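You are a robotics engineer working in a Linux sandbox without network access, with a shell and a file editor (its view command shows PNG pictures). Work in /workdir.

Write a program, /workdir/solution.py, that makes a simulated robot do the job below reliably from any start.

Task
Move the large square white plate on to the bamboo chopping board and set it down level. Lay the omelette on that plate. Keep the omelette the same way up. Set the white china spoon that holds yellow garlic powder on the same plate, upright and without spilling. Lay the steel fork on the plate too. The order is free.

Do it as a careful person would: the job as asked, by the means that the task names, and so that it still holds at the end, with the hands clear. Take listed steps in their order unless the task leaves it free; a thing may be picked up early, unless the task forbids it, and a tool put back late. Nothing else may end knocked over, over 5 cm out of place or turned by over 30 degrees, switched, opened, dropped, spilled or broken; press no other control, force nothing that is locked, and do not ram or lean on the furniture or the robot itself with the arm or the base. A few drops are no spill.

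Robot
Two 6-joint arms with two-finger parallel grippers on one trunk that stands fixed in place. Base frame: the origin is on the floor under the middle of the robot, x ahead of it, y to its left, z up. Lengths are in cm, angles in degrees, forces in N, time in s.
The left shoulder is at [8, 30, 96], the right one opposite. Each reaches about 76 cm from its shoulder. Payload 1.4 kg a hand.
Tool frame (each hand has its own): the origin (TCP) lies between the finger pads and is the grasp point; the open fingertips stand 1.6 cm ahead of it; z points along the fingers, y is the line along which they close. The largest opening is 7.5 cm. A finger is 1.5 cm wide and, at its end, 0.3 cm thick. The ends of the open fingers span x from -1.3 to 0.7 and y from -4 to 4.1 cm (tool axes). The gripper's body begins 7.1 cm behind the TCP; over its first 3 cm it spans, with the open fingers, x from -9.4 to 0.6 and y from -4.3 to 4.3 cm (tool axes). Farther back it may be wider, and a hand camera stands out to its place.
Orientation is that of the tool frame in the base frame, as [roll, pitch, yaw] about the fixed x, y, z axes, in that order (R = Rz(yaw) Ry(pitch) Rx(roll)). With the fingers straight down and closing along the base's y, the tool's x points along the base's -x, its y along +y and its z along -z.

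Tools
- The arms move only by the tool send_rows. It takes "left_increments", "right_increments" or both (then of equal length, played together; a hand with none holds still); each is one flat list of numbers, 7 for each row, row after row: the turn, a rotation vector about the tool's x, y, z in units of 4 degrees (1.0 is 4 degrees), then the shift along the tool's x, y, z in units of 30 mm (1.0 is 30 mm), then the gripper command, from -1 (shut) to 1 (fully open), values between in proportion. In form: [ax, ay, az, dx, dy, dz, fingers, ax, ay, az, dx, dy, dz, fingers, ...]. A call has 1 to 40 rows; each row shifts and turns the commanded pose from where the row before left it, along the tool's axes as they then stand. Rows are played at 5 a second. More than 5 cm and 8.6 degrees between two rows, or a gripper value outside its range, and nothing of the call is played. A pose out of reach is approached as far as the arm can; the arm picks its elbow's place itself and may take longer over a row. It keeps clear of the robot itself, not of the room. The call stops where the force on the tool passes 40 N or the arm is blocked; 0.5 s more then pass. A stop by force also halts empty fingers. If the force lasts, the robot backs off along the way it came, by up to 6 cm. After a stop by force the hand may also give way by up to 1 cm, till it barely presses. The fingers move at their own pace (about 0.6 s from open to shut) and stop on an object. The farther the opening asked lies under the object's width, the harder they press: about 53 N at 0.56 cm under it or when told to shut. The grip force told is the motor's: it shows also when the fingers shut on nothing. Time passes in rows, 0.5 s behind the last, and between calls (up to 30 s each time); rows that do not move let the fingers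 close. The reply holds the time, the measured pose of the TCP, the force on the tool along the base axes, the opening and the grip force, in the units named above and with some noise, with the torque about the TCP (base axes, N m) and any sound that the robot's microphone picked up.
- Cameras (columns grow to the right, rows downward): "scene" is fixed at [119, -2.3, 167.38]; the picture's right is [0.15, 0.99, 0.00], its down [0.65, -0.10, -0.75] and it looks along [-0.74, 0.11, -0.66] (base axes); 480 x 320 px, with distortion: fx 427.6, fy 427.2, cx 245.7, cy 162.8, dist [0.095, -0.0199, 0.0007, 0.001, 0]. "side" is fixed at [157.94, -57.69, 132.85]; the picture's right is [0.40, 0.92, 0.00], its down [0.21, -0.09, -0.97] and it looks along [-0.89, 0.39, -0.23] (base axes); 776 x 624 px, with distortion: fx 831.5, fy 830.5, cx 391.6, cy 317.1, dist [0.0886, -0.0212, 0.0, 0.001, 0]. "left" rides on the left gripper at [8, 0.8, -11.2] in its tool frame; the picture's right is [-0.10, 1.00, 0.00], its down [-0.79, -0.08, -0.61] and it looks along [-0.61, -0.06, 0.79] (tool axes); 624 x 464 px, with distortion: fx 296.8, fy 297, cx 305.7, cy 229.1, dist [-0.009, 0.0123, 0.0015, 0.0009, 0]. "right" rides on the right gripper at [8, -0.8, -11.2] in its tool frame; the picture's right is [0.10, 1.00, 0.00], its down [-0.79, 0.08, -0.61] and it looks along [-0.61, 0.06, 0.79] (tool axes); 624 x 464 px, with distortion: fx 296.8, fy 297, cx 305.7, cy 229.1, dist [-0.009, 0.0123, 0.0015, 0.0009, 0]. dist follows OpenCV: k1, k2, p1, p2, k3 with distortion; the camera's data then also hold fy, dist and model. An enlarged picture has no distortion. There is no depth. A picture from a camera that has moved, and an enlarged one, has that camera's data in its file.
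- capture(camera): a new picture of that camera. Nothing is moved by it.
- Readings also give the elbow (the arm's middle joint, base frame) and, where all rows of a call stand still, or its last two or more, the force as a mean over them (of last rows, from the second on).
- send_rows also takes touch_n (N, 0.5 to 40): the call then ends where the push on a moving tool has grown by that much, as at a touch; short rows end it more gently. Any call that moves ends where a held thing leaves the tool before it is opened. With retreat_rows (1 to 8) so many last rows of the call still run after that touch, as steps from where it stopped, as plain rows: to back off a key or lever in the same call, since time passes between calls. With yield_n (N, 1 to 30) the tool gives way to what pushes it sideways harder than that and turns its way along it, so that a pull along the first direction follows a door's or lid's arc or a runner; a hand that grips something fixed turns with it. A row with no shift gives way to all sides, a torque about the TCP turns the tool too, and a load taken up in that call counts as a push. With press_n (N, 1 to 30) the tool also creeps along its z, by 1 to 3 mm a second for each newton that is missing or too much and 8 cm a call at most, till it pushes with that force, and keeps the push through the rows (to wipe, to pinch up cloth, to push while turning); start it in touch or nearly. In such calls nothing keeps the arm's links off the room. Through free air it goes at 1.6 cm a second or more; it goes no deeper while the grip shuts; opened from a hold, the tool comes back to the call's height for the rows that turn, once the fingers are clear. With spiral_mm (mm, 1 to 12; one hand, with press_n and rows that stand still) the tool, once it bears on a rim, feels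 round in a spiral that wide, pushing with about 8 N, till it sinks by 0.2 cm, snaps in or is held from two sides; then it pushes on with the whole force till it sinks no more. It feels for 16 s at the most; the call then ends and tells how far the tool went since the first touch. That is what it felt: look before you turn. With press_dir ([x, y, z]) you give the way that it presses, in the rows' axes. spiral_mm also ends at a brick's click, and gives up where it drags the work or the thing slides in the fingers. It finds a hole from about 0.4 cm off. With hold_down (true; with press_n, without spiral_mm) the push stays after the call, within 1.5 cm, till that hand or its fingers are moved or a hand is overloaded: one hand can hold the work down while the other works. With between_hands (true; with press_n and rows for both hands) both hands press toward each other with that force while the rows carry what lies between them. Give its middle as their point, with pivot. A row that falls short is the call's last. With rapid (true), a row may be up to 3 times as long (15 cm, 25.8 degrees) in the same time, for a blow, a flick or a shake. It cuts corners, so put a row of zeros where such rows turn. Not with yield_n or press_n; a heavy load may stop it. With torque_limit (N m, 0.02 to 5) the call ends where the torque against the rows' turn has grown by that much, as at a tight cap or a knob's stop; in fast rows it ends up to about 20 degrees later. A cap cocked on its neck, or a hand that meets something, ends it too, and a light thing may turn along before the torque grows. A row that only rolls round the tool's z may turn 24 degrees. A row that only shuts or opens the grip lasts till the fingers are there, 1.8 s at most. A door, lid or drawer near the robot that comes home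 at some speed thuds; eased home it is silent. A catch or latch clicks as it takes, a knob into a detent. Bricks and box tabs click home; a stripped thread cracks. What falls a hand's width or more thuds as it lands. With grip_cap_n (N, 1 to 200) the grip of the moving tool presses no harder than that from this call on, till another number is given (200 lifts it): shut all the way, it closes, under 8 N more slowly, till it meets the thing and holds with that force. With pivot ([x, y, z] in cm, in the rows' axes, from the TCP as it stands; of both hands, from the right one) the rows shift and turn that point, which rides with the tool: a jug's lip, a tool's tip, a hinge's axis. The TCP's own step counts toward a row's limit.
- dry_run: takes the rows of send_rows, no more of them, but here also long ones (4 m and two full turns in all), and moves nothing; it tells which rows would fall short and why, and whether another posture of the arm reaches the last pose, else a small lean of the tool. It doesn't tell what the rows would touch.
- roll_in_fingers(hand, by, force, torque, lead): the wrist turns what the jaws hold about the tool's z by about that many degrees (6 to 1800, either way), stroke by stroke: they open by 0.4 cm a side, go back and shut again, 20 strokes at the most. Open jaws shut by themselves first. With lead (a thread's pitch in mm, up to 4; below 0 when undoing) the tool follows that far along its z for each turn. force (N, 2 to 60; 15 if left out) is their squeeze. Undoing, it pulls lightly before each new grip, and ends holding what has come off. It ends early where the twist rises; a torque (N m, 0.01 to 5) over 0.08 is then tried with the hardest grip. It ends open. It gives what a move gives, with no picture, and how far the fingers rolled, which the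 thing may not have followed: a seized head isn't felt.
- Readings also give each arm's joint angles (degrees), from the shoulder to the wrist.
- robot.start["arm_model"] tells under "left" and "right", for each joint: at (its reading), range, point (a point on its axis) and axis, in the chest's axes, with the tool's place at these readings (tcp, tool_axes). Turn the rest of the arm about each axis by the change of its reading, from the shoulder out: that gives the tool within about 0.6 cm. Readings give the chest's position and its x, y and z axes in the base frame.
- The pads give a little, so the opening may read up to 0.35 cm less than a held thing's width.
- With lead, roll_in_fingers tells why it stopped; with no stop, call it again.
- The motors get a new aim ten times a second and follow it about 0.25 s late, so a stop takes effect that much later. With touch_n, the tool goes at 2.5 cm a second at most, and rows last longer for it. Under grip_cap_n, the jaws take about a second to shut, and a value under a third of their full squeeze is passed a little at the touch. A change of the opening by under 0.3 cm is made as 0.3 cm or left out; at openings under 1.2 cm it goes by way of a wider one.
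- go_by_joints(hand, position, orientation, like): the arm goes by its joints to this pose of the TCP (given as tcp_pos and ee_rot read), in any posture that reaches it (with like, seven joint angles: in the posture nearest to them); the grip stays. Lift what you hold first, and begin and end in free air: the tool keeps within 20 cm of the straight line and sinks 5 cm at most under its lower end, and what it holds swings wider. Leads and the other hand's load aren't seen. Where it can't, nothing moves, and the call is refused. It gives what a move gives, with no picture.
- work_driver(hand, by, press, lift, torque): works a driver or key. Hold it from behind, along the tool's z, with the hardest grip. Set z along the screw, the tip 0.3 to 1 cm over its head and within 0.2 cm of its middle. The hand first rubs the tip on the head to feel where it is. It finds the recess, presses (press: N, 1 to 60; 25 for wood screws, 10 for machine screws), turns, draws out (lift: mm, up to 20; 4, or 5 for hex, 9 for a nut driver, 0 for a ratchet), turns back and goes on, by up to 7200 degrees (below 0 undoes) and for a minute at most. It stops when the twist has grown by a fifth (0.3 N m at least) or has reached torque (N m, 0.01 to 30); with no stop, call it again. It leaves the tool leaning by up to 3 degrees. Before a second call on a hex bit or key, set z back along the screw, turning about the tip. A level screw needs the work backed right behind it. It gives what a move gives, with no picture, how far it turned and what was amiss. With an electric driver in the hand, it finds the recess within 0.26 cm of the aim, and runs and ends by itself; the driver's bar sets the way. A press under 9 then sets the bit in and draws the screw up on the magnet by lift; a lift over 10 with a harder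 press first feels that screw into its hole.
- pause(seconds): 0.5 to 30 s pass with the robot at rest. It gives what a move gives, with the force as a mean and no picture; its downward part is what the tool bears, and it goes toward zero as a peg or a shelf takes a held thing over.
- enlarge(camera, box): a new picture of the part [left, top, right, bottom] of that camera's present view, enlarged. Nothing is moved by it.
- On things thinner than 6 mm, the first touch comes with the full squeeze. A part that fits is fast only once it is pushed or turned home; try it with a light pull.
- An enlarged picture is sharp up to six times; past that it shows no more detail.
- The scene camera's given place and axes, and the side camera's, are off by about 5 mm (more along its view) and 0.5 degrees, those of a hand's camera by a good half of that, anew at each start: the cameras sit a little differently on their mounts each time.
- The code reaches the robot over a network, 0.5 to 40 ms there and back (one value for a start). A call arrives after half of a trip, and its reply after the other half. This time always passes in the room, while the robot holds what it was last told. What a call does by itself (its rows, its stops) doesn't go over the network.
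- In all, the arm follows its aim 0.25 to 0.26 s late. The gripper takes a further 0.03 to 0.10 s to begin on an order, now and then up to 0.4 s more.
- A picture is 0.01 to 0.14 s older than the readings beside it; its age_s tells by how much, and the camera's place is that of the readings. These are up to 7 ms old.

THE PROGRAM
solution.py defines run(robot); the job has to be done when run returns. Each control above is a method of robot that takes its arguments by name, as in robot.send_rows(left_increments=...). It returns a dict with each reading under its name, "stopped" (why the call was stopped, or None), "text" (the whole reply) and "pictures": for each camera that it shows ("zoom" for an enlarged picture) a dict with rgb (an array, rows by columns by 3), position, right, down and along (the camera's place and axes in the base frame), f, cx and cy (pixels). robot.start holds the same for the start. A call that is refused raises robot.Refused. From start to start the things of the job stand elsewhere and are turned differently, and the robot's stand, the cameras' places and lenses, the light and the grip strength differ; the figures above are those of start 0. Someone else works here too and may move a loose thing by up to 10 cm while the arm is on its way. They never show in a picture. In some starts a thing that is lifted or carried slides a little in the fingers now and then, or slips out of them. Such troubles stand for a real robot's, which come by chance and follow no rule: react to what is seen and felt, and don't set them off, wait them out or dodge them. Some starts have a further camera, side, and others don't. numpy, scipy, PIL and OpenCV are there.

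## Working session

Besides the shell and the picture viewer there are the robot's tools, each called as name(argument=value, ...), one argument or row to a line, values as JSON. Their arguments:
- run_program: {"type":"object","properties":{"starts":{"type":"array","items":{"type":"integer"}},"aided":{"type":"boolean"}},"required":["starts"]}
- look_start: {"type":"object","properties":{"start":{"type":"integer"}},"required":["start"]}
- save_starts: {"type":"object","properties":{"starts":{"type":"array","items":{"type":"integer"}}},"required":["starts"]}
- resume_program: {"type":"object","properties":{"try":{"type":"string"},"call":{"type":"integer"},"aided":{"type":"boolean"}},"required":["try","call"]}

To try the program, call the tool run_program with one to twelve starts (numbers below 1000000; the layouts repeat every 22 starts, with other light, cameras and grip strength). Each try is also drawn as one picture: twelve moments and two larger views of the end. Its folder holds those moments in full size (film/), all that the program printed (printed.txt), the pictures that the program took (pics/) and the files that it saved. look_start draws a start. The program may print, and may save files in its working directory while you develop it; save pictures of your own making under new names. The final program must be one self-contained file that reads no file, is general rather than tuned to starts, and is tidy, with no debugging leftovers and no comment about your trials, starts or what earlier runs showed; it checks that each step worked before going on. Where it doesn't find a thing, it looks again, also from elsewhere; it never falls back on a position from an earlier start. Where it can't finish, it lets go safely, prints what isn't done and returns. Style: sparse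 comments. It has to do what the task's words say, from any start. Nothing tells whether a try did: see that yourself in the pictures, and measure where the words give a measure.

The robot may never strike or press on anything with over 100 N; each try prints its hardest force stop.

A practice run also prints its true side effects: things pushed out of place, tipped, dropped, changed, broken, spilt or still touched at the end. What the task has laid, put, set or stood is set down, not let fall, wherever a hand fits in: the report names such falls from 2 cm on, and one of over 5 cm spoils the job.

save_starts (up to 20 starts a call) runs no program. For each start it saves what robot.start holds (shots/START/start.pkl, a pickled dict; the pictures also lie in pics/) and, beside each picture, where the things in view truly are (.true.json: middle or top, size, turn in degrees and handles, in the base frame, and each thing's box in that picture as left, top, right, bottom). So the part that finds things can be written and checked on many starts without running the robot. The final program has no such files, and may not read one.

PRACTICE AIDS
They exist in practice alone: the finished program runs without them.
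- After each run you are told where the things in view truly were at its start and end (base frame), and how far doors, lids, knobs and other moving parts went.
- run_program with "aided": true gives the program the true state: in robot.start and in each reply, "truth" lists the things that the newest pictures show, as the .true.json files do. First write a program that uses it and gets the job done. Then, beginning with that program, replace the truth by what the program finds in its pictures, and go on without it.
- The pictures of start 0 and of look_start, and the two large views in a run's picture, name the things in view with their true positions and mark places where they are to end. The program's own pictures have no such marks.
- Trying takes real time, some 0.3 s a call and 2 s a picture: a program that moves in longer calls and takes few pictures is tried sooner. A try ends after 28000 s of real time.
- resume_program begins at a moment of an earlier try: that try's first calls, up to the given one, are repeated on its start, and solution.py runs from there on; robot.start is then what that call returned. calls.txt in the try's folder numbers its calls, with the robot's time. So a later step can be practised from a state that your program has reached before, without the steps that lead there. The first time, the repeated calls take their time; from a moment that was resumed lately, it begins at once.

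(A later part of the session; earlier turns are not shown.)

run_program(
  starts=[517,518,519,520,521,522,523,524,525,526,527],
)

```text
start 517: the program ran to its end; ended at 290 s after 158 calls; force stops 0; side effects: none; picture: runs/049_start517/film.png
truly, at the start (base frame, cm): square dinner plate middle [50.0, -12.0, 93.1], turned -90.0 degrees; chopping board top [50.7, 10.5, 91.7], turned 0.0 degrees; omelette middle [46.5, 33.0, 91.0]; china garlic spoon middle [54.3, 29.4, 91.4], turned -143.0 degrees; fork middle [39.8, 44.7, 91.1], turned 51.0 degrees; bamboo chopping board middle [49.0, 13.0, 90.9], turned 0.0 degrees; kitchen scale tare button middle [39.4, -17.5, 91.9], slid to -0.0 (shut 0.0, open 0.2); kitchen scale middle [48.0, -12.0, 90.9], turned -90.0 degrees
truly, at the end (base frame, cm): square dinner plate middle [49.1, 11.8, 93.0], turned -90.0 degrees; chopping board top [50.7, 10.5, 91.7], turned 0.0 degrees; omelette middle [48.4, 7.2, 93.6]; china garlic spoon middle [52.2, 15.4, 93.9], turned 156.0 degrees; fork middle [49.2, 12.3, 94.1], turned -21.0 degrees; kitchen scale tare button middle [39.4, -17.5, 91.9], slid to -0.0 (shut 0.0, open 0.2); bamboo chopping board middle [49.0, 13.0, 90.9], turned 0.0 degrees; kitchen scale middle [48.0, -12.0, 90.9], turned -90.0 degrees
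truly, parts that move: kitchen scale tare button slides from 0 (shut) to 2 (open) mm: -0 at the start, -0 to -0 on the way, -0 at the end; top right island drawer slides from 0 (shut) to 475 (open) mm: 0 at the start, 0 to 0 on the way, 0 at the end; second right island drawer slides from 0 (shut) to 475 (open) mm: 0 at the start, 0 to 0 on the way, 0 at the end; island cupboard door turns from 0 (shut) to 108 (open) degrees: 0 at the start, 0 to 0 on the way, 0 at the end

start 518: the program ran to its end; ended at 289 s after 159 calls; force stops 0; side effects: none; picture: runs/049_start518/film.png
truly, at the start (base frame, cm): square dinner plate middle [50.0, -22.0, 93.1], turned -90.0 degrees; chopping board top [50.7, 0.5, 91.7], turned 0.0 degrees; omelette middle [46.5, 23.0, 91.0]; china garlic spoon middle [56.9, 20.2, 91.4], turned -170.0 degrees; fork middle [43.2, 34.4, 91.1], turned 64.0 degrees; kitchen scale tare button middle [39.4, -27.5, 91.9], slid to -0.0 (shut 0.0, open 0.2); bamboo chopping board middle [49.0, 3.0, 90.9], turned 0.0 degrees; kitchen scale middle [48.0, -22.0, 90.9], turned -90.0 degrees
truly, at the end (base frame, cm): square dinner plate middle [48.9, 1.8, 93.0], turned -76.0 degrees; chopping board top [50.7, 0.5, 91.7], turned 0.0 degrees; omelette middle [45.0, -1.6, 93.7]; china garlic spoon middle [52.2, 5.0, 93.9], turned 147.0 degrees; fork middle [49.1, 2.2, 94.1], turned -33.0 degrees; kitchen scale tare button middle [39.4, -27.5, 91.9], slid to -0.0 (shut 0.0, open 0.2); kitchen scale middle [48.0, -22.0, 90.9], turned -90.0 degrees; bamboo chopping board middle [49.0, 3.0, 90.9], turned 0.0 degrees
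truly, parts that move: kitchen scale tare button slides from 0 (shut) to 2 (open) mm: -0 at the start, -0 to -0 on the way, -0 at the end; top right island drawer slides from 0 (shut) to 475 (open) mm: 0 at the start, 0 to 0 on the way, 0 at the end; second right island drawer slides from 0 (shut) to 475 (open) mm: 0 at the start, 0 to 0 on the way, 0 at the end

start 519: the program ran to its end; ended at 292 s after 159 calls; force stops 0; side effects: none; picture: runs/049_start519/film.png
truly, at the start (base frame, cm): square dinner plate middle [50.0, -12.0, 93.1], turned -90.0 degrees; chopping board top [50.7, 10.5, 91.7], turned 0.0 degrees; omelette middle [46.5, 33.0, 91.0]; china garlic spoon middle [50.6, 43.3, 91.4], turned -153.0 degrees; fork middle [37.2, 40.0, 91.1], turned -97.0 degrees; bamboo chopping board middle [49.0, 13.0, 90.9], turned 0.0 degrees; kitchen scale tare button middle [39.4, -17.5, 91.9], slid to -0.0 (shut 0.0, open 0.2); kitchen scale middle [48.0, -12.0, 90.9], turned -90.0 degrees
truly, at the end (base frame, cm): square dinner plate middle [49.2, 11.6, 93.0], turned -90.0 degrees; chopping board top [50.7, 10.5, 91.7], turned 0.0 degrees; omelette middle [48.4, 6.9, 93.6]; china garlic spoon middle [52.5, 15.1, 93.9], turned 157.0 degrees; fork middle [49.6, 11.6, 94.1], turned 157.0 degrees; kitchen scale tare button middle [39.4, -17.5, 91.9], slid to -0.0 (shut 0.0, open 0.2); bamboo chopping board middle [49.0, 13.0, 90.9], turned 0.0 degrees; kitchen scale middle [48.0, -12.0, 90.9], turned -90.0 degrees
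truly, parts that move: kitchen scale tare button slides from 0 (shut) to 2 (open) mm: -0 at the start, -0 to -0 on the way, -0 at the end; top right island drawer slides from 0 (shut) to 475 (open) mm: 0 at the start, 0 to 0 on the way, 0 at the end; second right island drawer slides from 0 (shut) to 475 (open) mm: 0 at the start, 0 to 0 on the way, 0 at the end; island cupboard door turns from 0 (shut) to 108 (open) degrees: 0 at the start, 0 to 0 on the way, 0 at the end

start 520: the program ran to its end; ended at 301 s after 158 calls; force stops 0; side effects: none; picture: runs/049_start520/film.png
truly, at the start (base frame, cm): square dinner plate middle [50.0, -12.0, 93.1], turned -90.0 degrees; chopping board top [50.7, 10.5, 91.7], turned 0.0 degrees; omelette middle [46.5, 33.0, 91.0]; china garlic spoon middle [54.7, 43.5, 91.4], turned -128.0 degrees; fork middle [39.5, 36.7, 91.1], turned 61.0 degrees; bamboo chopping board middle [49.0, 13.0, 90.9], turned 0.0 degrees; kitchen scale tare button middle [39.4, -17.5, 91.9], slid to -0.0 (shut 0.0, open 0.2); kitchen scale middle [48.0, -12.0, 90.9], turned -90.0 degrees
truly, at the end (base frame, cm): square dinner plate middle [49.4, 11.8, 93.0], turned -90.0 degrees; chopping board top [50.7, 10.5, 91.7], turned 0.0 degrees; omelette middle [48.3, 7.5, 93.5]; china garlic spoon middle [52.1, 15.4, 93.9], turned 157.0 degrees; fork middle [49.1, 12.4, 94.1], turned -22.0 degrees; kitchen scale tare button middle [39.4, -17.5, 91.9], slid to -0.0 (shut 0.0, open 0.2); bamboo chopping board middle [49.0, 13.0, 90.9], turned 0.0 degrees; kitchen scale middle [48.0, -12.0, 90.9], turned -90.0 degrees
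truly, parts that move: kitchen scale tare button slides from 0 (shut) to 2 (open) mm: -0 at the start, -0 to -0 on the way, -0 at the end; top right island drawer slides from 0 (shut) to 475 (open) mm: 0 at the start, 0 to 0 on the way, 0 at the end; second right island drawer slides from 0 (shut) to 475 (open) mm: 0 at the start, 0 to 0 on the way, 0 at the end; island cupboard door turns from 0 (shut) to 108 (open) degrees: 0 at the start, 0 to 0 on the way, 0 at the end

start 521: the program ran to its end; ended at 296 s after 161 calls; force stops 0; side effects: none; picture: runs/049_start521/film.png
truly, at the start (base frame, cm): square dinner plate middle [50.0, -12.0, 93.1], turned -90.0 degrees; chopping board top [50.7, 10.5, 91.7], turned 0.0 degrees; omelette middle [46.5, 33.0, 91.0]; china garlic spoon middle [56.9, 41.3, 91.4], turned 45.0 degrees; fork middle [41.1, 46.8, 91.1], turned 69.0 degrees; bamboo chopping board middle [49.0, 13.0, 90.9], turned 0.0 degrees; kitchen scale tare button middle [39.4, -17.5, 91.9], slid to -0.0 (shut 0.0, open 0.2); kitchen scale middle [48.0, -12.0, 90.9], turned -90.0 degrees
truly, at the end (base frame, cm): square dinner plate middle [49.8, 11.1, 93.0], turned -92.0 degrees; chopping board top [50.7, 10.5, 91.7], turned 0.0 degrees; omelette middle [47.1, 7.2, 93.6]; china garlic spoon middle [50.3, 15.7, 93.9], turned -23.0 degrees; fork middle [50.1, 11.4, 94.1], turned -22.0 degrees; kitchen scale tare button middle [39.4, -17.5, 91.9], slid to -0.0 (shut 0.0, open 0.2); bamboo chopping board middle [49.0, 13.0, 90.9], turned 0.0 degrees
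truly, parts that move: kitchen scale tare button slides from 0 (shut) to 2 (open) mm: -0 at the start, -0 to -0 on the way, -0 at the end; top right island drawer slides from 0 (shut) to 475 (open) mm: 0 at the start, 0 to 0 on the way, 0 at the end; second right island drawer slides from 0 (shut) to 475 (open) mm: 0 at the start, 0 to 0 on the way, 0 at the end

start 522: the program ran to its end; ended at 303 s after 161 calls; force stops 0; side effects: none; picture: runs/049_start522/film.png
truly, at the start (base frame, cm): square dinner plate middle [50.0, -12.0, 93.1], turned -90.0 degrees; chopping board top [50.7, 10.5, 91.7], turned 0.0 degrees; omelette middle [46.5, 33.0, 91.0]; china garlic spoon middle [57.2, 42.0, 91.4], turned -117.0 degrees; fork middle [43.0, 48.3, 91.1], turned -107.0 degrees; bamboo chopping board middle [49.0, 13.0, 90.9], turned 0.0 degrees; kitchen scale tare button middle [39.4, -17.5, 91.9], slid to -0.0 (shut 0.0, open 0.2); kitchen scale middle [48.0, -12.0, 90.9], turned -90.0 degrees
truly, at the end (base frame, cm): square dinner plate middle [49.1, 11.4, 93.0], turned -90.0 degrees; chopping board top [50.7, 10.5, 91.7], turned 0.0 degrees; omelette middle [46.2, 7.7, 93.6]; china garlic spoon middle [52.1, 15.8, 93.9], turned 150.0 degrees; fork middle [49.8, 12.6, 94.1], turned 156.0 degrees; kitchen scale tare button middle [39.4, -17.5, 91.9], slid to -0.0 (shut 0.0, open 0.2); bamboo chopping board middle [49.0, 13.0, 90.9], turned 0.0 degrees
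truly, parts that move: kitchen scale tare button slides from 0 (shut) to 2 (open) mm: -0 at the start, -0 to -0 on the way, -0 at the end; top right island drawer slides from 0 (shut) to 475 (open) mm: 0 at the start, 0 to 0 on the way, 0 at the end; second right island drawer slides from 0 (shut) to 475 (open) mm: 0 at the start, 0 to 0 on the way, 0 at the end; island cupboard door turns from 0 (shut) to 108 (open) degrees: 0 at the start, 0 to 0 on the way, 0 at the end

start 523: the program ran to its end; ended at 317 s after 167 calls; force stops 0; side effects: none; picture: runs/049_start523/film.png
truly, at the start (base frame, cm): square dinner plate middle [55.0, -7.0, 93.1], turned -90.0 degrees; chopping board top [55.7, 15.5, 91.7], turned 0.0 degrees; omelette middle [51.5, 38.0, 91.0]; china garlic spoon middle [56.2, 46.8, 91.4], turned -156.0 degrees; fork middle [42.8, 50.3, 91.1], turned -95.0 degrees; kitchen scale tare button middle [44.4, -12.5, 91.9], slid to -0.0 (shut 0.0, open 0.2); bamboo chopping board middle [54.0, 18.0, 90.9], turned 0.0 degrees; kitchen scale middle [53.0, -7.0, 90.9], turned -90.0 degrees; top right island drawer middle [62.7, -13.0, 77.9], slid to 0.0 (shut 0.0, open 47.5); island cupboard door middle [42.9, 44.9, 51.0], turned to 0.0 degrees (shut 0.0, open 108.0); second right island drawer middle [62.7, -13.0, 63.5], slid to 0.0 (shut 0.0, open 47.5)
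truly, at the end (base frame, cm): square dinner plate middle [54.4, 16.6, 93.0], turned -90.0 degrees; chopping board top [55.7, 15.5, 91.7], turned 0.0 degrees; omelette middle [52.5, 12.3, 93.6]; china garlic spoon middle [57.5, 19.7, 93.9], turned 152.0 degrees; fork middle [54.8, 16.8, 94.1], turned 164.0 degrees; bamboo chopping board middle [54.0, 18.0, 90.9], turned 0.0 degrees
truly, parts that move: kitchen scale tare button slides from 0 (shut) to 2 (open) mm: -0 at the start, -0 to -0 on the way, -0 at the end; top right island drawer slides from 0 (shut) to 475 (open) mm: 0 at the start, 0 to 0 on the way, 0 at the end; island cupboard door turns from 0 (shut) to 108 (open) degrees: 0 at the start, 0 to 0 on the way, 0 at the end; second right island drawer slides from 0 (shut) to 475 (open) mm: 0 at the start, 0 to 0 on the way, 0 at the end

start 524: the program ran to its end; ended at 312 s after 163 calls; force stops 0; side effects: none; picture: runs/049_start524/film.png
truly, at the start (base frame, cm): square dinner plate middle [50.0, -12.0, 93.1], turned -90.0 degrees; chopping board top [50.7, 10.5, 91.7], turned 0.0 degrees; omelette middle [46.5, 33.0, 91.0]; china garlic spoon middle [58.0, 32.1, 91.4], turned -93.0 degrees; fork middle [37.9, 46.8, 91.1], turned -90.0 degrees; bamboo chopping board middle [49.0, 13.0, 90.9], turned 0.0 degrees; kitchen scale tare button middle [39.4, -17.5, 91.9], slid to -0.0 (shut 0.0, open 0.2); kitchen scale middle [48.0, -12.0, 90.9], turned -90.0 degrees
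truly, at the end (base frame, cm): square dinner plate middle [49.2, 11.8, 93.0], turned -90.0 degrees; chopping board top [50.7, 10.5, 91.7], turned 0.0 degrees; omelette middle [47.2, 8.3, 93.5]; china garlic spoon middle [53.0, 15.4, 93.9], turned 159.0 degrees; fork middle [49.7, 12.4, 94.1], turned 156.0 degrees; kitchen scale tare button middle [39.4, -17.5, 91.9], slid to -0.0 (shut 0.0, open 0.2); bamboo chopping board middle [49.0, 13.0, 90.9], turned 0.0 degrees; kitchen scale middle [48.0, -12.0, 90.9], turned -90.0 degrees
truly, parts that move: kitchen scale tare button slides from 0 (shut) to 2 (open) mm: -0 at the start, -0 to -0 on the way, -0 at the end; top right island drawer slides from 0 (shut) to 475 (open) mm: 0 at the start, 0 to 0 on the way, 0 at the end; second right island drawer slides from 0 (shut) to 475 (open) mm: 0 at the start, 0 to 0 on the way, 0 at the end; island cupboard door turns from 0 (shut) to 108 (open) degrees: 0 at the start, 0 to 0 on the way, 0 at the end

start 525: the program ran to its end; ended at 291 s after 158 calls; force stops 0; side effects: none; picture: runs/049_start525/film.png
truly, at the start (base frame, cm): square dinner plate middle [50.0, -12.0, 93.1], turned -90.0 degrees; chopping board top [50.7, 10.5, 91.7], turned 0.0 degrees; omelette middle [46.5, 33.0, 91.0]; china garlic spoon middle [54.8, 28.7, 91.4], turned 168.0 degrees; fork middle [43.4, 39.2, 91.1], turned -180.0 degrees; bamboo chopping board middle [49.0, 13.0, 90.9], turned 0.0 degrees; kitchen scale tare button middle [39.4, -17.5, 91.9], slid to -0.0 (shut 0.0, open 0.2); kitchen scale middle [48.0, -12.0, 90.9], turned -90.0 degrees
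truly, at the end (base frame, cm): square dinner plate middle [49.1, 11.7, 93.0], turned -90.0 degrees; chopping board top [50.7, 10.5, 91.7], turned 0.0 degrees; omelette middle [46.5, 7.8, 93.6]; china garlic spoon middle [52.2, 14.9, 93.9], turned 155.0 degrees; fork middle [49.7, 11.8, 94.1], turned 156.0 degrees; kitchen scale tare button middle [39.4, -17.5, 91.9], slid to -0.0 (shut 0.0, open 0.2); bamboo chopping board middle [49.0, 13.0, 90.9], turned 0.0 degrees
truly, parts that move: kitchen scale tare button slides from 0 (shut) to 2 (open) mm: -0 at the start, -0 to -0 on the way, -0 at the end; top right island drawer slides from 0 (shut) to 475 (open) mm: 0 at the start, 0 to 0 on the way, 0 at the end; second right island drawer slides from 0 (shut) to 475 (open) mm: 0 at the start, 0 to 0 on the way, 0 at the end; island cupboard door turns from 0 (shut) to 108 (open) degrees: 0 at the start, 0 to 0 on the way, 0 at the end

start 526: the program ran to its end; ended at 285 s after 160 calls; force stops 0; side effects: none; picture: runs/049_start526/film.png
truly, at the start (base frame, cm): square dinner plate middle [50.0, -12.0, 93.1], turned -90.0 degrees; chopping board top [50.7, 10.5, 91.7], turned 0.0 degrees; omelette middle [46.5, 33.0, 91.0]; china garlic spoon middle [56.3, 32.0, 91.4], turned -147.0 degrees; fork middle [44.8, 45.5, 91.1], turned 12.0 degrees; bamboo chopping board middle [49.0, 13.0, 90.9], turned 0.0 degrees; kitchen scale tare button middle [39.4, -17.5, 91.9], slid to -0.0 (shut 0.0, open 0.2); kitchen scale middle [48.0, -12.0, 90.9], turned -90.0 degrees
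truly, at the end (base frame, cm): square dinner plate middle [49.0, 11.7, 93.0], turned -90.0 degrees; chopping board top [50.7, 10.5, 91.7], turned 0.0 degrees; omelette middle [48.2, 7.3, 93.6]; china garlic spoon middle [51.9, 15.2, 93.9], turned 154.0 degrees; fork middle [48.5, 12.4, 94.0], turned -24.0 degrees; kitchen scale tare button middle [39.4, -17.5, 91.9], slid to -0.0 (shut 0.0, open 0.2); bamboo chopping board middle [49.0, 13.0, 90.9], turned 0.0 degrees
truly, parts that move: kitchen scale tare button slides from 0 (shut) to 2 (open) mm: -0 at the start, -0 to -0 on the way, -0 at the end; top right island drawer slides from 0 (shut) to 475 (open) mm: 0 at the start, 0 to 0 on the way, 0 at the end; second right island drawer slides from 0 (shut) to 475 (open) mm: 0 at the start, 0 to 0 on the way, 0 at the end

start 527: the program ran to its end; ended at 284 s after 160 calls; force stops 0; side effects: none; picture: runs/049_start527/film.png
truly, at the start (base frame, cm): square dinner plate middle [50.0, -17.0, 93.1], turned -90.0 degrees; chopping board top [50.7, 5.5, 91.7], turned 0.0 degrees; omelette middle [46.5, 28.0, 91.0]; china garlic spoon middle [57.0, 29.9, 91.4], turned -90.0 degrees; fork middle [38.0, 32.0, 91.1], turned -90.0 degrees; bamboo chopping board middle [49.0, 8.0, 90.9], turned 0.0 degrees; kitchen scale tare button middle [39.4, -22.5, 91.9], slid to -0.0 (shut 0.0, open 0.2); kitchen scale middle [48.0, -17.0, 90.9], turned -90.0 degrees
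truly, at the end (base frame, cm): square dinner plate middle [49.0, 6.5, 93.0], turned -90.0 degrees; chopping board top [50.7, 5.5, 91.7], turned 0.0 degrees; omelette middle [46.2, 3.5, 93.6]; china garlic spoon middle [50.8, 11.4, 93.9], turned -15.0 degrees; fork middle [49.5, 7.6, 94.2], turned 150.0 degrees; kitchen scale tare button middle [39.4, -22.5, 91.9], slid to -0.0 (shut 0.0, open 0.2); bamboo chopping board middle [49.0, 8.0, 90.9], turned 0.0 degrees; kitchen scale middle [48.0, -17.0, 90.9], turned -90.0 degrees
truly, parts that move: kitchen scale tare button slides from 0 (shut) to 2 (open) mm: -0 at the start, -0 to -0 on the way, -0 at the end; top right island drawer slides from 0 (shut) to 475 (open) mm: 0 at the start, 0 to 0 on the way, 0 at the end; second right island drawer slides from 0 (shut) to 475 (open) mm: 0 at the start, 0 to 0 on the way, 0 at the end; island cupboard door turns from 0 (shut) to 108 (open) degrees: 0 at the start, 0 to 0 on the way, 0 at the end
```

```bash
cd /workdir; cp solution.py /tmp/final_d.py; cp -r src /tmp/src_049; md5sum solution.py; for d in runs/049_*; do echo $d $(wc -c < $d/printed.txt) $(grep -v '^$' $d/printed.txt | head -3); done; python3 dev/ends.py '049_*'; cat dev/ends.py
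```

```text
84f5c097d981d2e93b2575f30d751e4b  solution.py
runs/049_start517 0
runs/049_start518 0
runs/049_start519 0
runs/049_start520 0
runs/049_start521 0
runs/049_start522 0
runs/049_start523 0
runs/049_start524 0
runs/049_start525 0
runs/049_start526 0
runs/049_start527 0
import glob,sys
from PIL import Image, ImageDraw
runs=sorted(glob.glob('runs/'+sys.argv[1]))
W,H=400,300
M=Image.new('RGB',(W*4,H*((len(runs)+3)//4)))
for k,r in enumerate(runs):
    z=sorted(glob.glob(r+'/pics/*_zoom.png'))[-5]
    im=Image.open(z).convert('RGB'); im.thumbnail((W,H)); ImageDraw.Draw(im).text((4,4),r[5:],fill='red')
    M.paste(im,(k%4*W,k//4*H))
M.save('/tmp/ends.png')
```

View /tmp/ends.png

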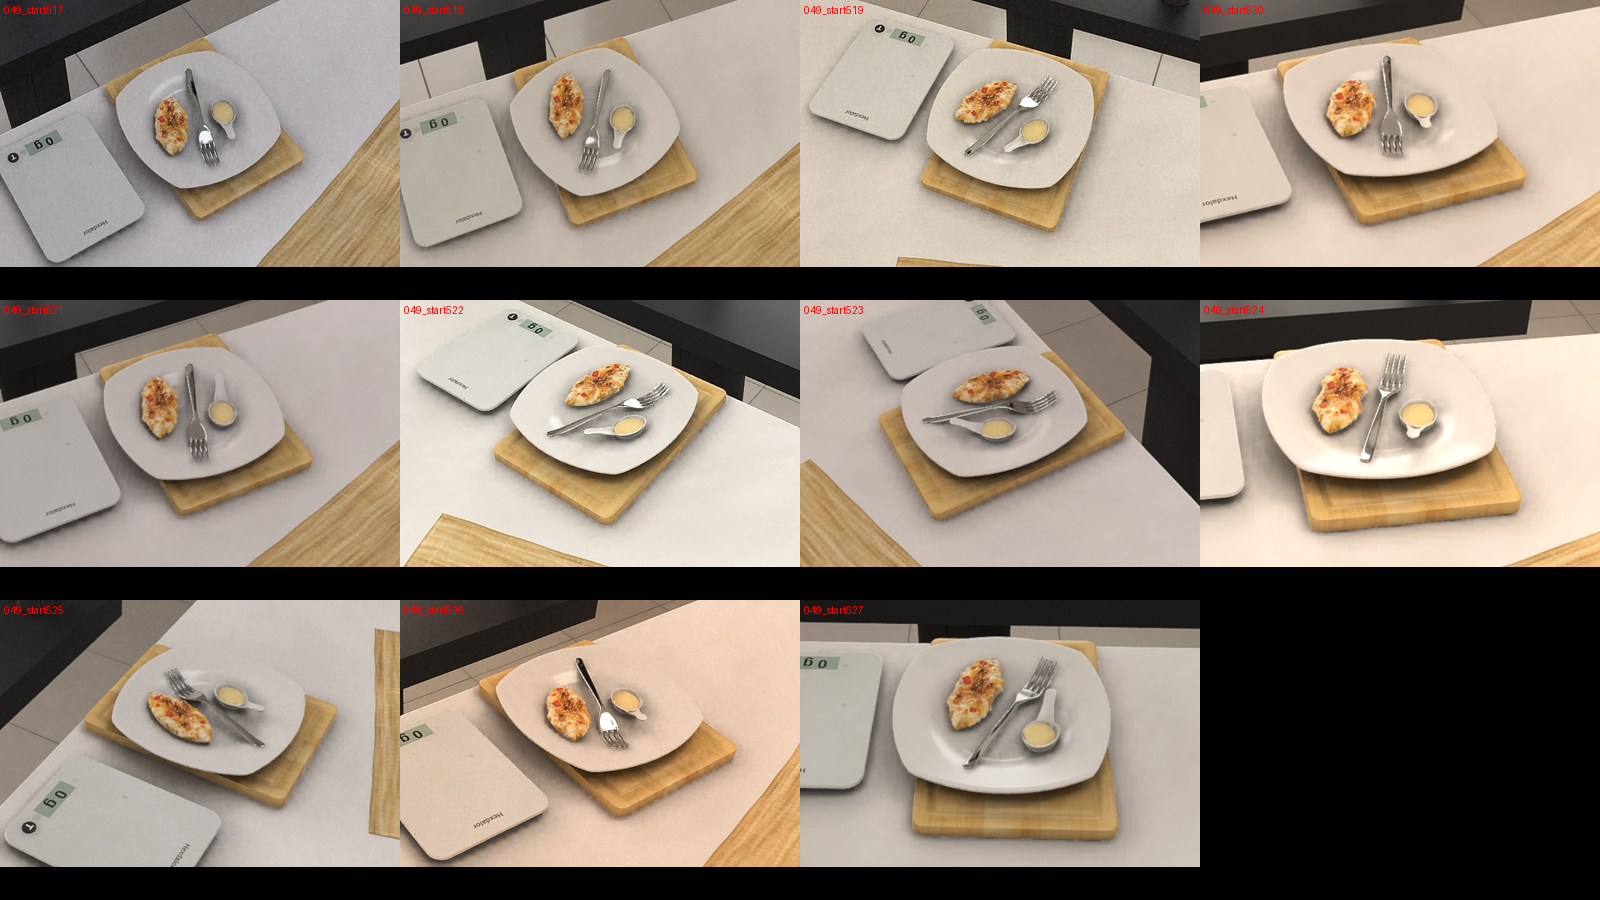

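run_program(
  starts=[528,529,530,531,532,533,534,535,536,537,538],
)

```text
start 528: the program ran to its end; ended at 301 s after 163 calls; force stops 0; side effects: none; picture: runs/050_start528/film.png
truly, at the start (base frame, cm): square dinner plate middle [50.0, -12.0, 93.1], turned -90.0 degrees; chopping board top [50.7, 10.5, 91.7], turned 0.0 degrees; omelette middle [46.5, 33.0, 91.0]; china garlic spoon middle [57.9, 30.4, 91.4], turned 100.0 degrees; fork middle [35.4, 42.6, 91.1], turned 83.0 degrees; bamboo chopping board middle [49.0, 13.0, 90.9], turned 0.0 degrees; kitchen scale tare button middle [39.4, -17.5, 91.9], slid to -0.0 (shut 0.0, open 0.2); kitchen scale middle [48.0, -12.0, 90.9], turned -90.0 degrees
truly, at the end (base frame, cm): square dinner plate middle [49.3, 11.6, 93.0], turned -90.0 degrees; chopping board top [50.7, 10.5, 91.7], turned 0.0 degrees; omelette middle [46.7, 7.9, 93.6]; china garlic spoon middle [52.4, 15.1, 93.9], turned 160.0 degrees; fork middle [49.2, 12.2, 94.1], turned -24.0 degrees; kitchen scale tare button middle [39.4, -17.5, 91.9], slid to -0.0 (shut 0.0, open 0.2); bamboo chopping board middle [49.0, 13.0, 90.9], turned 0.0 degrees
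truly, parts that move: kitchen scale tare button slides from 0 (shut) to 2 (open) mm: -0 at the start, -0 to -0 on the way, -0 at the end; top right island drawer slides from 0 (shut) to 475 (open) mm: 0 at the start, 0 to 0 on the way, 0 at the end; second right island drawer slides from 0 (shut) to 475 (open) mm: 0 at the start, 0 to 0 on the way, 0 at the end; island cupboard door turns from 0 (shut) to 108 (open) degrees: 0 at the start, 0 to 0 on the way, 0 at the end

start 529: the program ran to its end; ended at 319 s after 162 calls; force stops 0; side effects: none; picture: runs/050_start529/film.png
truly, at the start (base frame, cm): square dinner plate middle [55.0, -22.0, 93.1], turned -90.0 degrees; chopping board top [55.7, 0.5, 91.7], turned 0.0 degrees; omelette middle [51.5, 23.0, 91.0]; china garlic spoon middle [58.8, 29.0, 91.4], turned 113.0 degrees; fork middle [41.5, 28.7, 91.1], turned -78.0 degrees; kitchen scale middle [53.0, -22.0, 90.9], turned -90.0 degrees; top right island drawer middle [62.7, -28.0, 77.9], slid to 0.0 (shut 0.0, open 47.5); bamboo chopping board middle [54.0, 3.0, 90.9], turned 0.0 degrees; island cupboard door middle [42.9, 29.9, 51.0], turned to 0.0 degrees (shut 0.0, open 108.0); second right island drawer middle [62.7, -28.0, 63.5], slid to 0.0 (shut 0.0, open 47.5)
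truly, at the end (base frame, cm): square dinner plate middle [54.1, 1.7, 93.0], turned -76.0 degrees; chopping board top [55.7, 0.5, 91.7], turned 0.0 degrees; omelette middle [51.0, -1.8, 93.6]; china garlic spoon middle [57.5, 4.5, 93.9], turned 139.0 degrees; fork middle [54.2, 1.8, 94.1], turned -29.0 degrees; kitchen scale tare button middle [44.4, -27.5, 91.9], slid to -0.0 (shut 0.0, open 0.2); kitchen scale middle [53.0, -22.0, 90.9], turned -90.0 degrees
truly, parts that move: top right island drawer slides from 0 (shut) to 475 (open) mm: 0 at the start, 0 to 0 on the way, 0 at the end; island cupboard door turns from 0 (shut) to 108 (open) degrees: 0 at the start, 0 to 0 on the way, 0 at the end; second right island drawer slides from 0 (shut) to 475 (open) mm: 0 at the start, 0 to 0 on the way, 0 at the end; kitchen scale tare button slides from 0 (shut) to 2 (open) mm: -0 at the start, -0 to -0 on the way, -0 at the end

start 530: the program ran to its end; ended at 304 s after 160 calls; force stops 0; side effects: none; picture: runs/050_start530/film.png
truly, at the start (base frame, cm): square dinner plate middle [50.0, -12.0, 93.1], turned -90.0 degrees; chopping board top [50.7, 10.5, 91.7], turned 0.0 degrees; omelette middle [46.5, 33.0, 91.0]; china garlic spoon middle [54.1, 41.5, 91.4], turned 93.0 degrees; fork middle [38.3, 38.6, 91.1], turned -132.0 degrees; bamboo chopping board middle [49.0, 13.0, 90.9], turned 0.0 degrees; kitchen scale tare button middle [39.4, -17.5, 91.9], slid to -0.0 (shut 0.0, open 0.2); kitchen scale middle [48.0, -12.0, 90.9], turned -90.0 degrees
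truly, at the end (base frame, cm): square dinner plate middle [50.5, 10.6, 93.0], turned -92.0 degrees; chopping board top [50.7, 10.5, 91.7], turned 0.0 degrees; omelette middle [49.8, 6.1, 93.6]; china garlic spoon middle [51.8, 15.1, 93.9], turned -30.0 degrees; fork middle [51.1, 10.8, 94.1], turned 155.0 degrees; kitchen scale tare button middle [39.4, -17.5, 91.9], slid to -0.0 (shut 0.0, open 0.2); bamboo chopping board middle [49.0, 13.0, 90.9], turned 0.0 degrees; kitchen scale middle [48.0, -12.0, 90.9], turned -90.0 degrees
truly, parts that move: kitchen scale tare button slides from 0 (shut) to 2 (open) mm: -0 at the start, -0 to -0 on the way, -0 at the end; top right island drawer slides from 0 (shut) to 475 (open) mm: 0 at the start, 0 to 0 on the way, 0 at the end; second right island drawer slides from 0 (shut) to 475 (open) mm: 0 at the start, 0 to 0 on the way, 0 at the end; island cupboard door turns from 0 (shut) to 108 (open) degrees: 0 at the start, 0 to 0 on the way, 0 at the end

start 531: the program ran to its end; ended at 289 s after 162 calls; force stops 0; side effects: none; picture: runs/050_start531/film.png
truly, at the start (base frame, cm): square dinner plate middle [55.0, -7.0, 93.1], turned -90.0 degrees; chopping board top [55.7, 15.5, 91.7], turned 0.0 degrees; omelette middle [51.5, 38.0, 91.0]; china garlic spoon middle [62.0, 39.9, 91.4], turned -90.0 degrees; fork middle [43.0, 42.0, 91.1], turned -90.0 degrees; kitchen scale tare button middle [44.4, -12.5, 91.9], slid to -0.0 (shut 0.0, open 0.2); bamboo chopping board middle [54.0, 18.0, 90.9], turned 0.0 degrees; kitchen scale middle [53.0, -7.0, 90.9], turned -90.0 degrees; top right island drawer middle [62.7, -13.0, 77.9], slid to 0.0 (shut 0.0, open 47.5); island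 cupboard door middle [42.9, 44.9, 51.0], turned to 0.0 degrees (shut 0.0, open 108.0); second right island drawer middle [62.7, -13.0, 63.5], slid to 0.0 (shut 0.0, open 47.5)
truly, at the end (base frame, cm): square dinner plate middle [54.0, 16.8, 93.0], turned -90.0 degrees; chopping board top [55.7, 15.5, 91.7], turned 0.0 degrees; omelette middle [51.9, 12.7, 93.6]; china garlic spoon middle [53.1, 22.2, 93.9], turned -19.0 degrees; fork middle [54.1, 16.9, 94.1], turned 165.0 degrees; bamboo chopping board middle [54.0, 18.0, 90.9], turned 0.0 degrees; kitchen scale tare button middle [44.4, -12.5, 91.9], slid to -0.0 (shut 0.0, open 0.2)
truly, parts that move: kitchen scale tare button slides from 0 (shut) to 2 (open) mm: -0 at the start, -0 to -0 on the way, -0 at the end; top right island drawer slides from 0 (shut) to 475 (open) mm: 0 at the start, 0 to 0 on the way, 0 at the end; island cupboard door turns from 0 (shut) to 108 (open) degrees: 0 at the start, 0 to 0 on the way, 0 at the end; second right island drawer slides from 0 (shut) to 475 (open) mm: 0 at the start, 0 to 0 on the way, 0 at the end

start 532: the program ran to its end; ended at 297 s after 163 calls; force stops 0; side effects: none; picture: runs/050_start532/film.png
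truly, at the start (base frame, cm): square dinner plate middle [55.0, -7.0, 93.1], turned -90.0 degrees; chopping board top [55.7, 15.5, 91.7], turned 0.0 degrees; omelette middle [51.5, 38.0, 91.0]; china garlic spoon middle [61.9, 47.1, 91.4], turned 97.0 degrees; fork middle [46.0, 55.9, 91.1], turned -74.0 degrees; kitchen scale tare button middle [44.4, -12.5, 91.9], slid to -0.0 (shut 0.0, open 0.2); bamboo chopping board middle [54.0, 18.0, 90.9], turned 0.0 degrees; kitchen scale middle [53.0, -7.0, 90.9], turned -90.0 degrees; top right island drawer middle [62.7, -13.0, 77.9], slid to 0.0 (shut 0.0, open 47.5); island cupboard door middle [42.9, 44.9, 51.0], turned to 0.0 degrees (shut 0.0, open 108.0); second right island drawer middle [62.7, -13.0, 63.5], slid to 0.0 (shut 0.0, open 47.5)
truly, at the end (base frame, cm): square dinner plate middle [54.0, 16.7, 93.0], turned -90.0 degrees; chopping board top [55.7, 15.5, 91.7], turned 0.0 degrees; omelette middle [52.3, 12.6, 93.6]; china garlic spoon middle [54.2, 21.4, 93.9], turned -27.0 degrees; fork middle [54.5, 17.1, 94.1], turned 167.0 degrees; bamboo chopping board middle [54.0, 18.0, 90.9], turned 0.0 degrees
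truly, parts that move: kitchen scale tare button slides from 0 (shut) to 2 (open) mm: -0 at the start, -0 to -0 on the way, -0 at the end; top right island drawer slides from 0 (shut) to 475 (open) mm: 0 at the start, 0 to 0 on the way, 0 at the end; island cupboard door turns from 0 (shut) to 108 (open) degrees: 0 at the start, 0 to 0 on the way, 0 at the end; second right island drawer slides from 0 (shut) to 475 (open) mm: 0 at the start, 0 to 0 on the way, 0 at the end

start 533: the program ran to its end; ended at 285 s after 159 calls; force stops 0; side effects: none; picture: runs/050_start533/film.png
truly, at the start (base frame, cm): square dinner plate middle [50.0, -12.0, 93.1], turned -90.0 degrees; chopping board top [50.7, 10.5, 91.7], turned 0.0 degrees; omelette middle [46.5, 33.0, 91.0]; china garlic spoon middle [48.3, 41.4, 91.4], turned 47.0 degrees; fork middle [35.0, 41.0, 91.1], turned -90.0 degrees; bamboo chopping board middle [49.0, 13.0, 90.9], turned 0.0 degrees; kitchen scale tare button middle [39.4, -17.5, 91.9], slid to -0.0 (shut 0.0, open 0.2); kitchen scale middle [48.0, -12.0, 90.9], turned -90.0 degrees
truly, at the end (base frame, cm): square dinner plate middle [49.4, 11.9, 93.0], turned -90.0 degrees; chopping board top [50.7, 10.5, 91.7], turned 0.0 degrees; omelette middle [47.0, 8.1, 93.5]; china garlic spoon middle [49.7, 16.6, 93.9], turned -24.0 degrees; fork middle [50.1, 12.0, 94.0], turned 158.0 degrees; kitchen scale tare button middle [39.4, -17.5, 91.9], slid to -0.0 (shut 0.0, open 0.2); bamboo chopping board middle [49.0, 13.0, 90.9], turned 0.0 degrees
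truly, parts that move: kitchen scale tare button slides from 0 (shut) to 2 (open) mm: -0 at the start, -0 to -0 on the way, -0 at the end; top right island drawer slides from 0 (shut) to 475 (open) mm: 0 at the start, 0 to 0 on the way, 0 at the end; second right island drawer slides from 0 (shut) to 475 (open) mm: 0 at the start, 0 to 0 on the way, 0 at the end; island cupboard door turns from 0 (shut) to 108 (open) degrees: 0 at the start, 0 to 0 on the way, 0 at the end

start 534: the program ran to its end; ended at 289 s after 159 calls; force stops 0; side effects: none; picture: runs/050_start534/film.png
truly, at the start (base frame, cm): square dinner plate middle [50.0, -12.0, 93.1], turned -90.0 degrees; chopping board top [50.7, 10.5, 91.7], turned 0.0 degrees; omelette middle [46.5, 33.0, 91.0]; china garlic spoon middle [55.1, 38.8, 91.4], turned -90.0 degrees; fork middle [43.9, 44.9, 91.1], turned 70.0 degrees; bamboo chopping board middle [49.0, 13.0, 90.9], turned 0.0 degrees; kitchen scale tare button middle [39.4, -17.5, 91.9], slid to -0.0 (shut 0.0, open 0.2); kitchen scale middle [48.0, -12.0, 90.9], turned -90.0 degrees
truly, at the end (base frame, cm): square dinner plate middle [49.6, 11.4, 93.0], turned -92.0 degrees; chopping board top [50.7, 10.5, 91.7], turned 0.0 degrees; omelette middle [46.8, 7.5, 93.6]; china garlic spoon middle [52.4, 14.9, 93.9], turned 161.0 degrees; fork middle [48.8, 12.1, 94.0], turned -22.0 degrees; kitchen scale tare button middle [39.4, -17.5, 91.9], slid to -0.0 (shut 0.0, open 0.2); bamboo chopping board middle [49.0, 13.0, 90.9], turned 0.0 degrees
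truly, parts that move: kitchen scale tare button slides from 0 (shut) to 2 (open) mm: -0 at the start, -0 to -0 on the way, -0 at the end; top right island drawer slides from 0 (shut) to 475 (open) mm: 0 at the start, 0 to 0 on the way, 0 at the end; second right island drawer slides from 0 (shut) to 475 (open) mm: 0 at the start, 0 to 0 on the way, 0 at the end

start 535: the program ran to its end; ended at 416 s after 238 calls; force stops 0; side effects: none; picture: runs/050_start535/film.png
truly, at the start (base frame, cm): square dinner plate middle [50.0, -12.0, 93.1], turned -90.0 degrees; chopping board top [50.7, 10.5, 91.7], turned 0.0 degrees; omelette middle [46.5, 33.0, 91.0]; china garlic spoon middle [52.1, 29.6, 91.4], turned -136.0 degrees; fork middle [41.3, 41.4, 91.1], turned 177.0 degrees; bamboo chopping board middle [49.0, 13.0, 90.9], turned 0.0 degrees; kitchen scale tare button middle [39.4, -17.5, 91.9], slid to -0.0 (shut 0.0, open 0.2); kitchen scale middle [48.0, -12.0, 90.9], turned -90.0 degrees
truly, at the end (base frame, cm): square dinner plate middle [52.2, 6.7, 93.0], turned -78.0 degrees; chopping board top [50.7, 10.5, 91.7], turned 0.0 degrees; omelette middle [52.3, 2.3, 93.6]; china garlic spoon middle [52.1, 29.6, 91.4], turned -136.0 degrees; fork middle [49.8, 11.7, 94.5], turned 159.0 degrees; kitchen scale tare button middle [39.4, -17.5, 91.9], slid to -0.0 (shut 0.0, open 0.2); bamboo chopping board middle [49.0, 13.0, 90.9], turned 0.0 degrees
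truly, parts that move: kitchen scale tare button slides from 0 (shut) to 2 (open) mm: -0 at the start, -0 to -0 on the way, -0 at the end; top right island drawer slides from 0 (shut) to 475 (open) mm: 0 at the start, 0 to 0 on the way, 0 at the end; second right island drawer slides from 0 (shut) to 475 (open) mm: 0 at the start, 0 to 0 on the way, 0 at the end; island cupboard door turns from 0 (shut) to 108 (open) degrees: 0 at the start, 0 to 0 on the way, 0 at the end
Not done: the plate is not on the board; the garlic spoon is not on the plate (the plate is out of reach)

start 536: the program ran to its end; ended at 297 s after 157 calls; force stops 0; side effects: none; picture: runs/050_start536/film.png
truly, at the start (base frame, cm): square dinner plate middle [50.0, -12.0, 93.1], turned -90.0 degrees; chopping board top [50.7, 10.5, 91.7], turned 0.0 degrees; omelette middle [46.5, 33.0, 91.0]; china garlic spoon middle [55.4, 36.6, 91.4], turned -45.0 degrees; fork middle [36.4, 38.3, 91.1], turned -98.0 degrees; bamboo chopping board middle [49.0, 13.0, 90.9], turned 0.0 degrees; kitchen scale tare button middle [39.4, -17.5, 91.9], slid to -0.0 (shut 0.0, open 0.2); kitchen scale middle [48.0, -12.0, 90.9], turned -90.0 degrees
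truly, at the end (base frame, cm): square dinner plate middle [49.1, 11.5, 93.0], turned -90.0 degrees; chopping board top [50.7, 10.5, 91.7], turned 0.0 degrees; omelette middle [48.2, 6.9, 93.6]; china garlic spoon middle [49.7, 16.2, 93.9], turned -25.0 degrees; fork middle [49.8, 11.7, 94.1], turned 156.0 degrees; kitchen scale tare button middle [39.4, -17.5, 91.9], slid to -0.0 (shut 0.0, open 0.2); bamboo chopping board middle [49.0, 13.0, 90.9], turned 0.0 degrees
truly, parts that move: kitchen scale tare button slides from 0 (shut) to 2 (open) mm: -0 at the start, -0 to -0 on the way, -0 at the end; top right island drawer slides from 0 (shut) to 475 (open) mm: 0 at the start, 0 to 0 on the way, 0 at the end; second right island drawer slides from 0 (shut) to 475 (open) mm: 0 at the start, 0 to 0 on the way, 0 at the end; island cupboard door turns from 0 (shut) to 108 (open) degrees: 0 at the start, 0 to 0 on the way, 0 at the end

start 537: the program ran to its end; ended at 298 s after 159 calls; force stops 0; side effects: none; picture: runs/050_start537/film.png
truly, at the start (base frame, cm): square dinner plate middle [50.0, -12.0, 93.1], turned -90.0 degrees; chopping board top [50.7, 10.5, 91.7], turned 0.0 degrees; omelette middle [46.5, 33.0, 91.0]; china garlic spoon middle [56.4, 43.0, 91.4], turned 178.0 degrees; fork middle [42.7, 47.6, 91.1], turned -74.0 degrees; bamboo chopping board middle [49.0, 13.0, 90.9], turned 0.0 degrees; kitchen scale tare button middle [39.4, -17.5, 91.9], slid to -0.0 (shut 0.0, open 0.2); kitchen scale middle [48.0, -12.0, 90.9], turned -90.0 degrees
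truly, at the end (base frame, cm): square dinner plate middle [49.2, 11.7, 93.0], turned -90.0 degrees; chopping board top [50.7, 10.5, 91.7], turned 0.0 degrees; omelette middle [48.4, 7.3, 93.6]; china garlic spoon middle [52.6, 15.4, 93.9], turned 154.0 degrees; fork middle [49.7, 12.1, 94.1], turned 157.0 degrees; kitchen scale tare button middle [39.4, -17.5, 91.9], slid to -0.0 (shut 0.0, open 0.2); bamboo chopping board middle [49.0, 13.0, 90.9], turned 0.0 degrees; kitchen scale middle [48.0, -12.0, 90.9], turned -90.0 degrees
truly, parts that move: kitchen scale tare button slides from 0 (shut) to 2 (open) mm: -0 at the start, -0 to -0 on the way, -0 at the end; top right island drawer slides from 0 (shut) to 475 (open) mm: 0 at the start, 0 to 0 on the way, 0 at the end; second right island drawer slides from 0 (shut) to 475 (open) mm: 0 at the start, 0 to 0 on the way, 0 at the end; island cupboard door turns from 0 (shut) to 108 (open) degrees: 0 at the start, 0 to 0 on the way, 0 at the end

start 538: the program ran to its end; ended at 288 s after 160 calls; force stops 0; side effects: none; picture: runs/050_start538/film.png
truly, at the start (base frame, cm): square dinner plate middle [50.0, -12.0, 93.1], turned -90.0 degrees; chopping board top [50.7, 10.5, 91.7], turned 0.0 degrees; omelette middle [46.5, 33.0, 91.0]; china garlic spoon middle [55.0, 39.7, 91.4], turned 38.0 degrees; fork middle [37.5, 43.9, 91.1], turned 83.0 degrees; bamboo chopping board middle [49.0, 13.0, 90.9], turned 0.0 degrees; kitchen scale tare button middle [39.4, -17.5, 91.9], slid to -0.0 (shut 0.0, open 0.2); kitchen scale middle [48.0, -12.0, 90.9], turned -90.0 degrees
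truly, at the end (base frame, cm): square dinner plate middle [49.6, 11.5, 93.0], turned -90.0 degrees; chopping board top [50.7, 10.5, 91.7], turned 0.0 degrees; omelette middle [48.8, 7.1, 93.6]; china garlic spoon middle [50.6, 16.3, 93.9], turned -25.0 degrees; fork middle [49.8, 12.0, 94.1], turned -25.0 degrees; kitchen scale tare button middle [39.4, -17.5, 91.9], slid to -0.0 (shut 0.0, open 0.2); bamboo chopping board middle [49.0, 13.0, 90.9], turned 0.0 degrees
truly, parts that move: kitchen scale tare button slides from 0 (shut) to 2 (open) mm: -0 at the start, -0 to -0 on the way, -0 at the end; top right island drawer slides from 0 (shut) to 475 (open) mm: 0 at the start, 0 to 0 on the way, 0 at the end; second right island drawer slides from 0 (shut) to 475 (open) mm: 0 at the start, 0 to 0 on the way, 0 at the end; island cupboard door turns from 0 (shut) to 108 (open) degrees: 0 at the start, 0 to 0 on the way, 0 at the end
```

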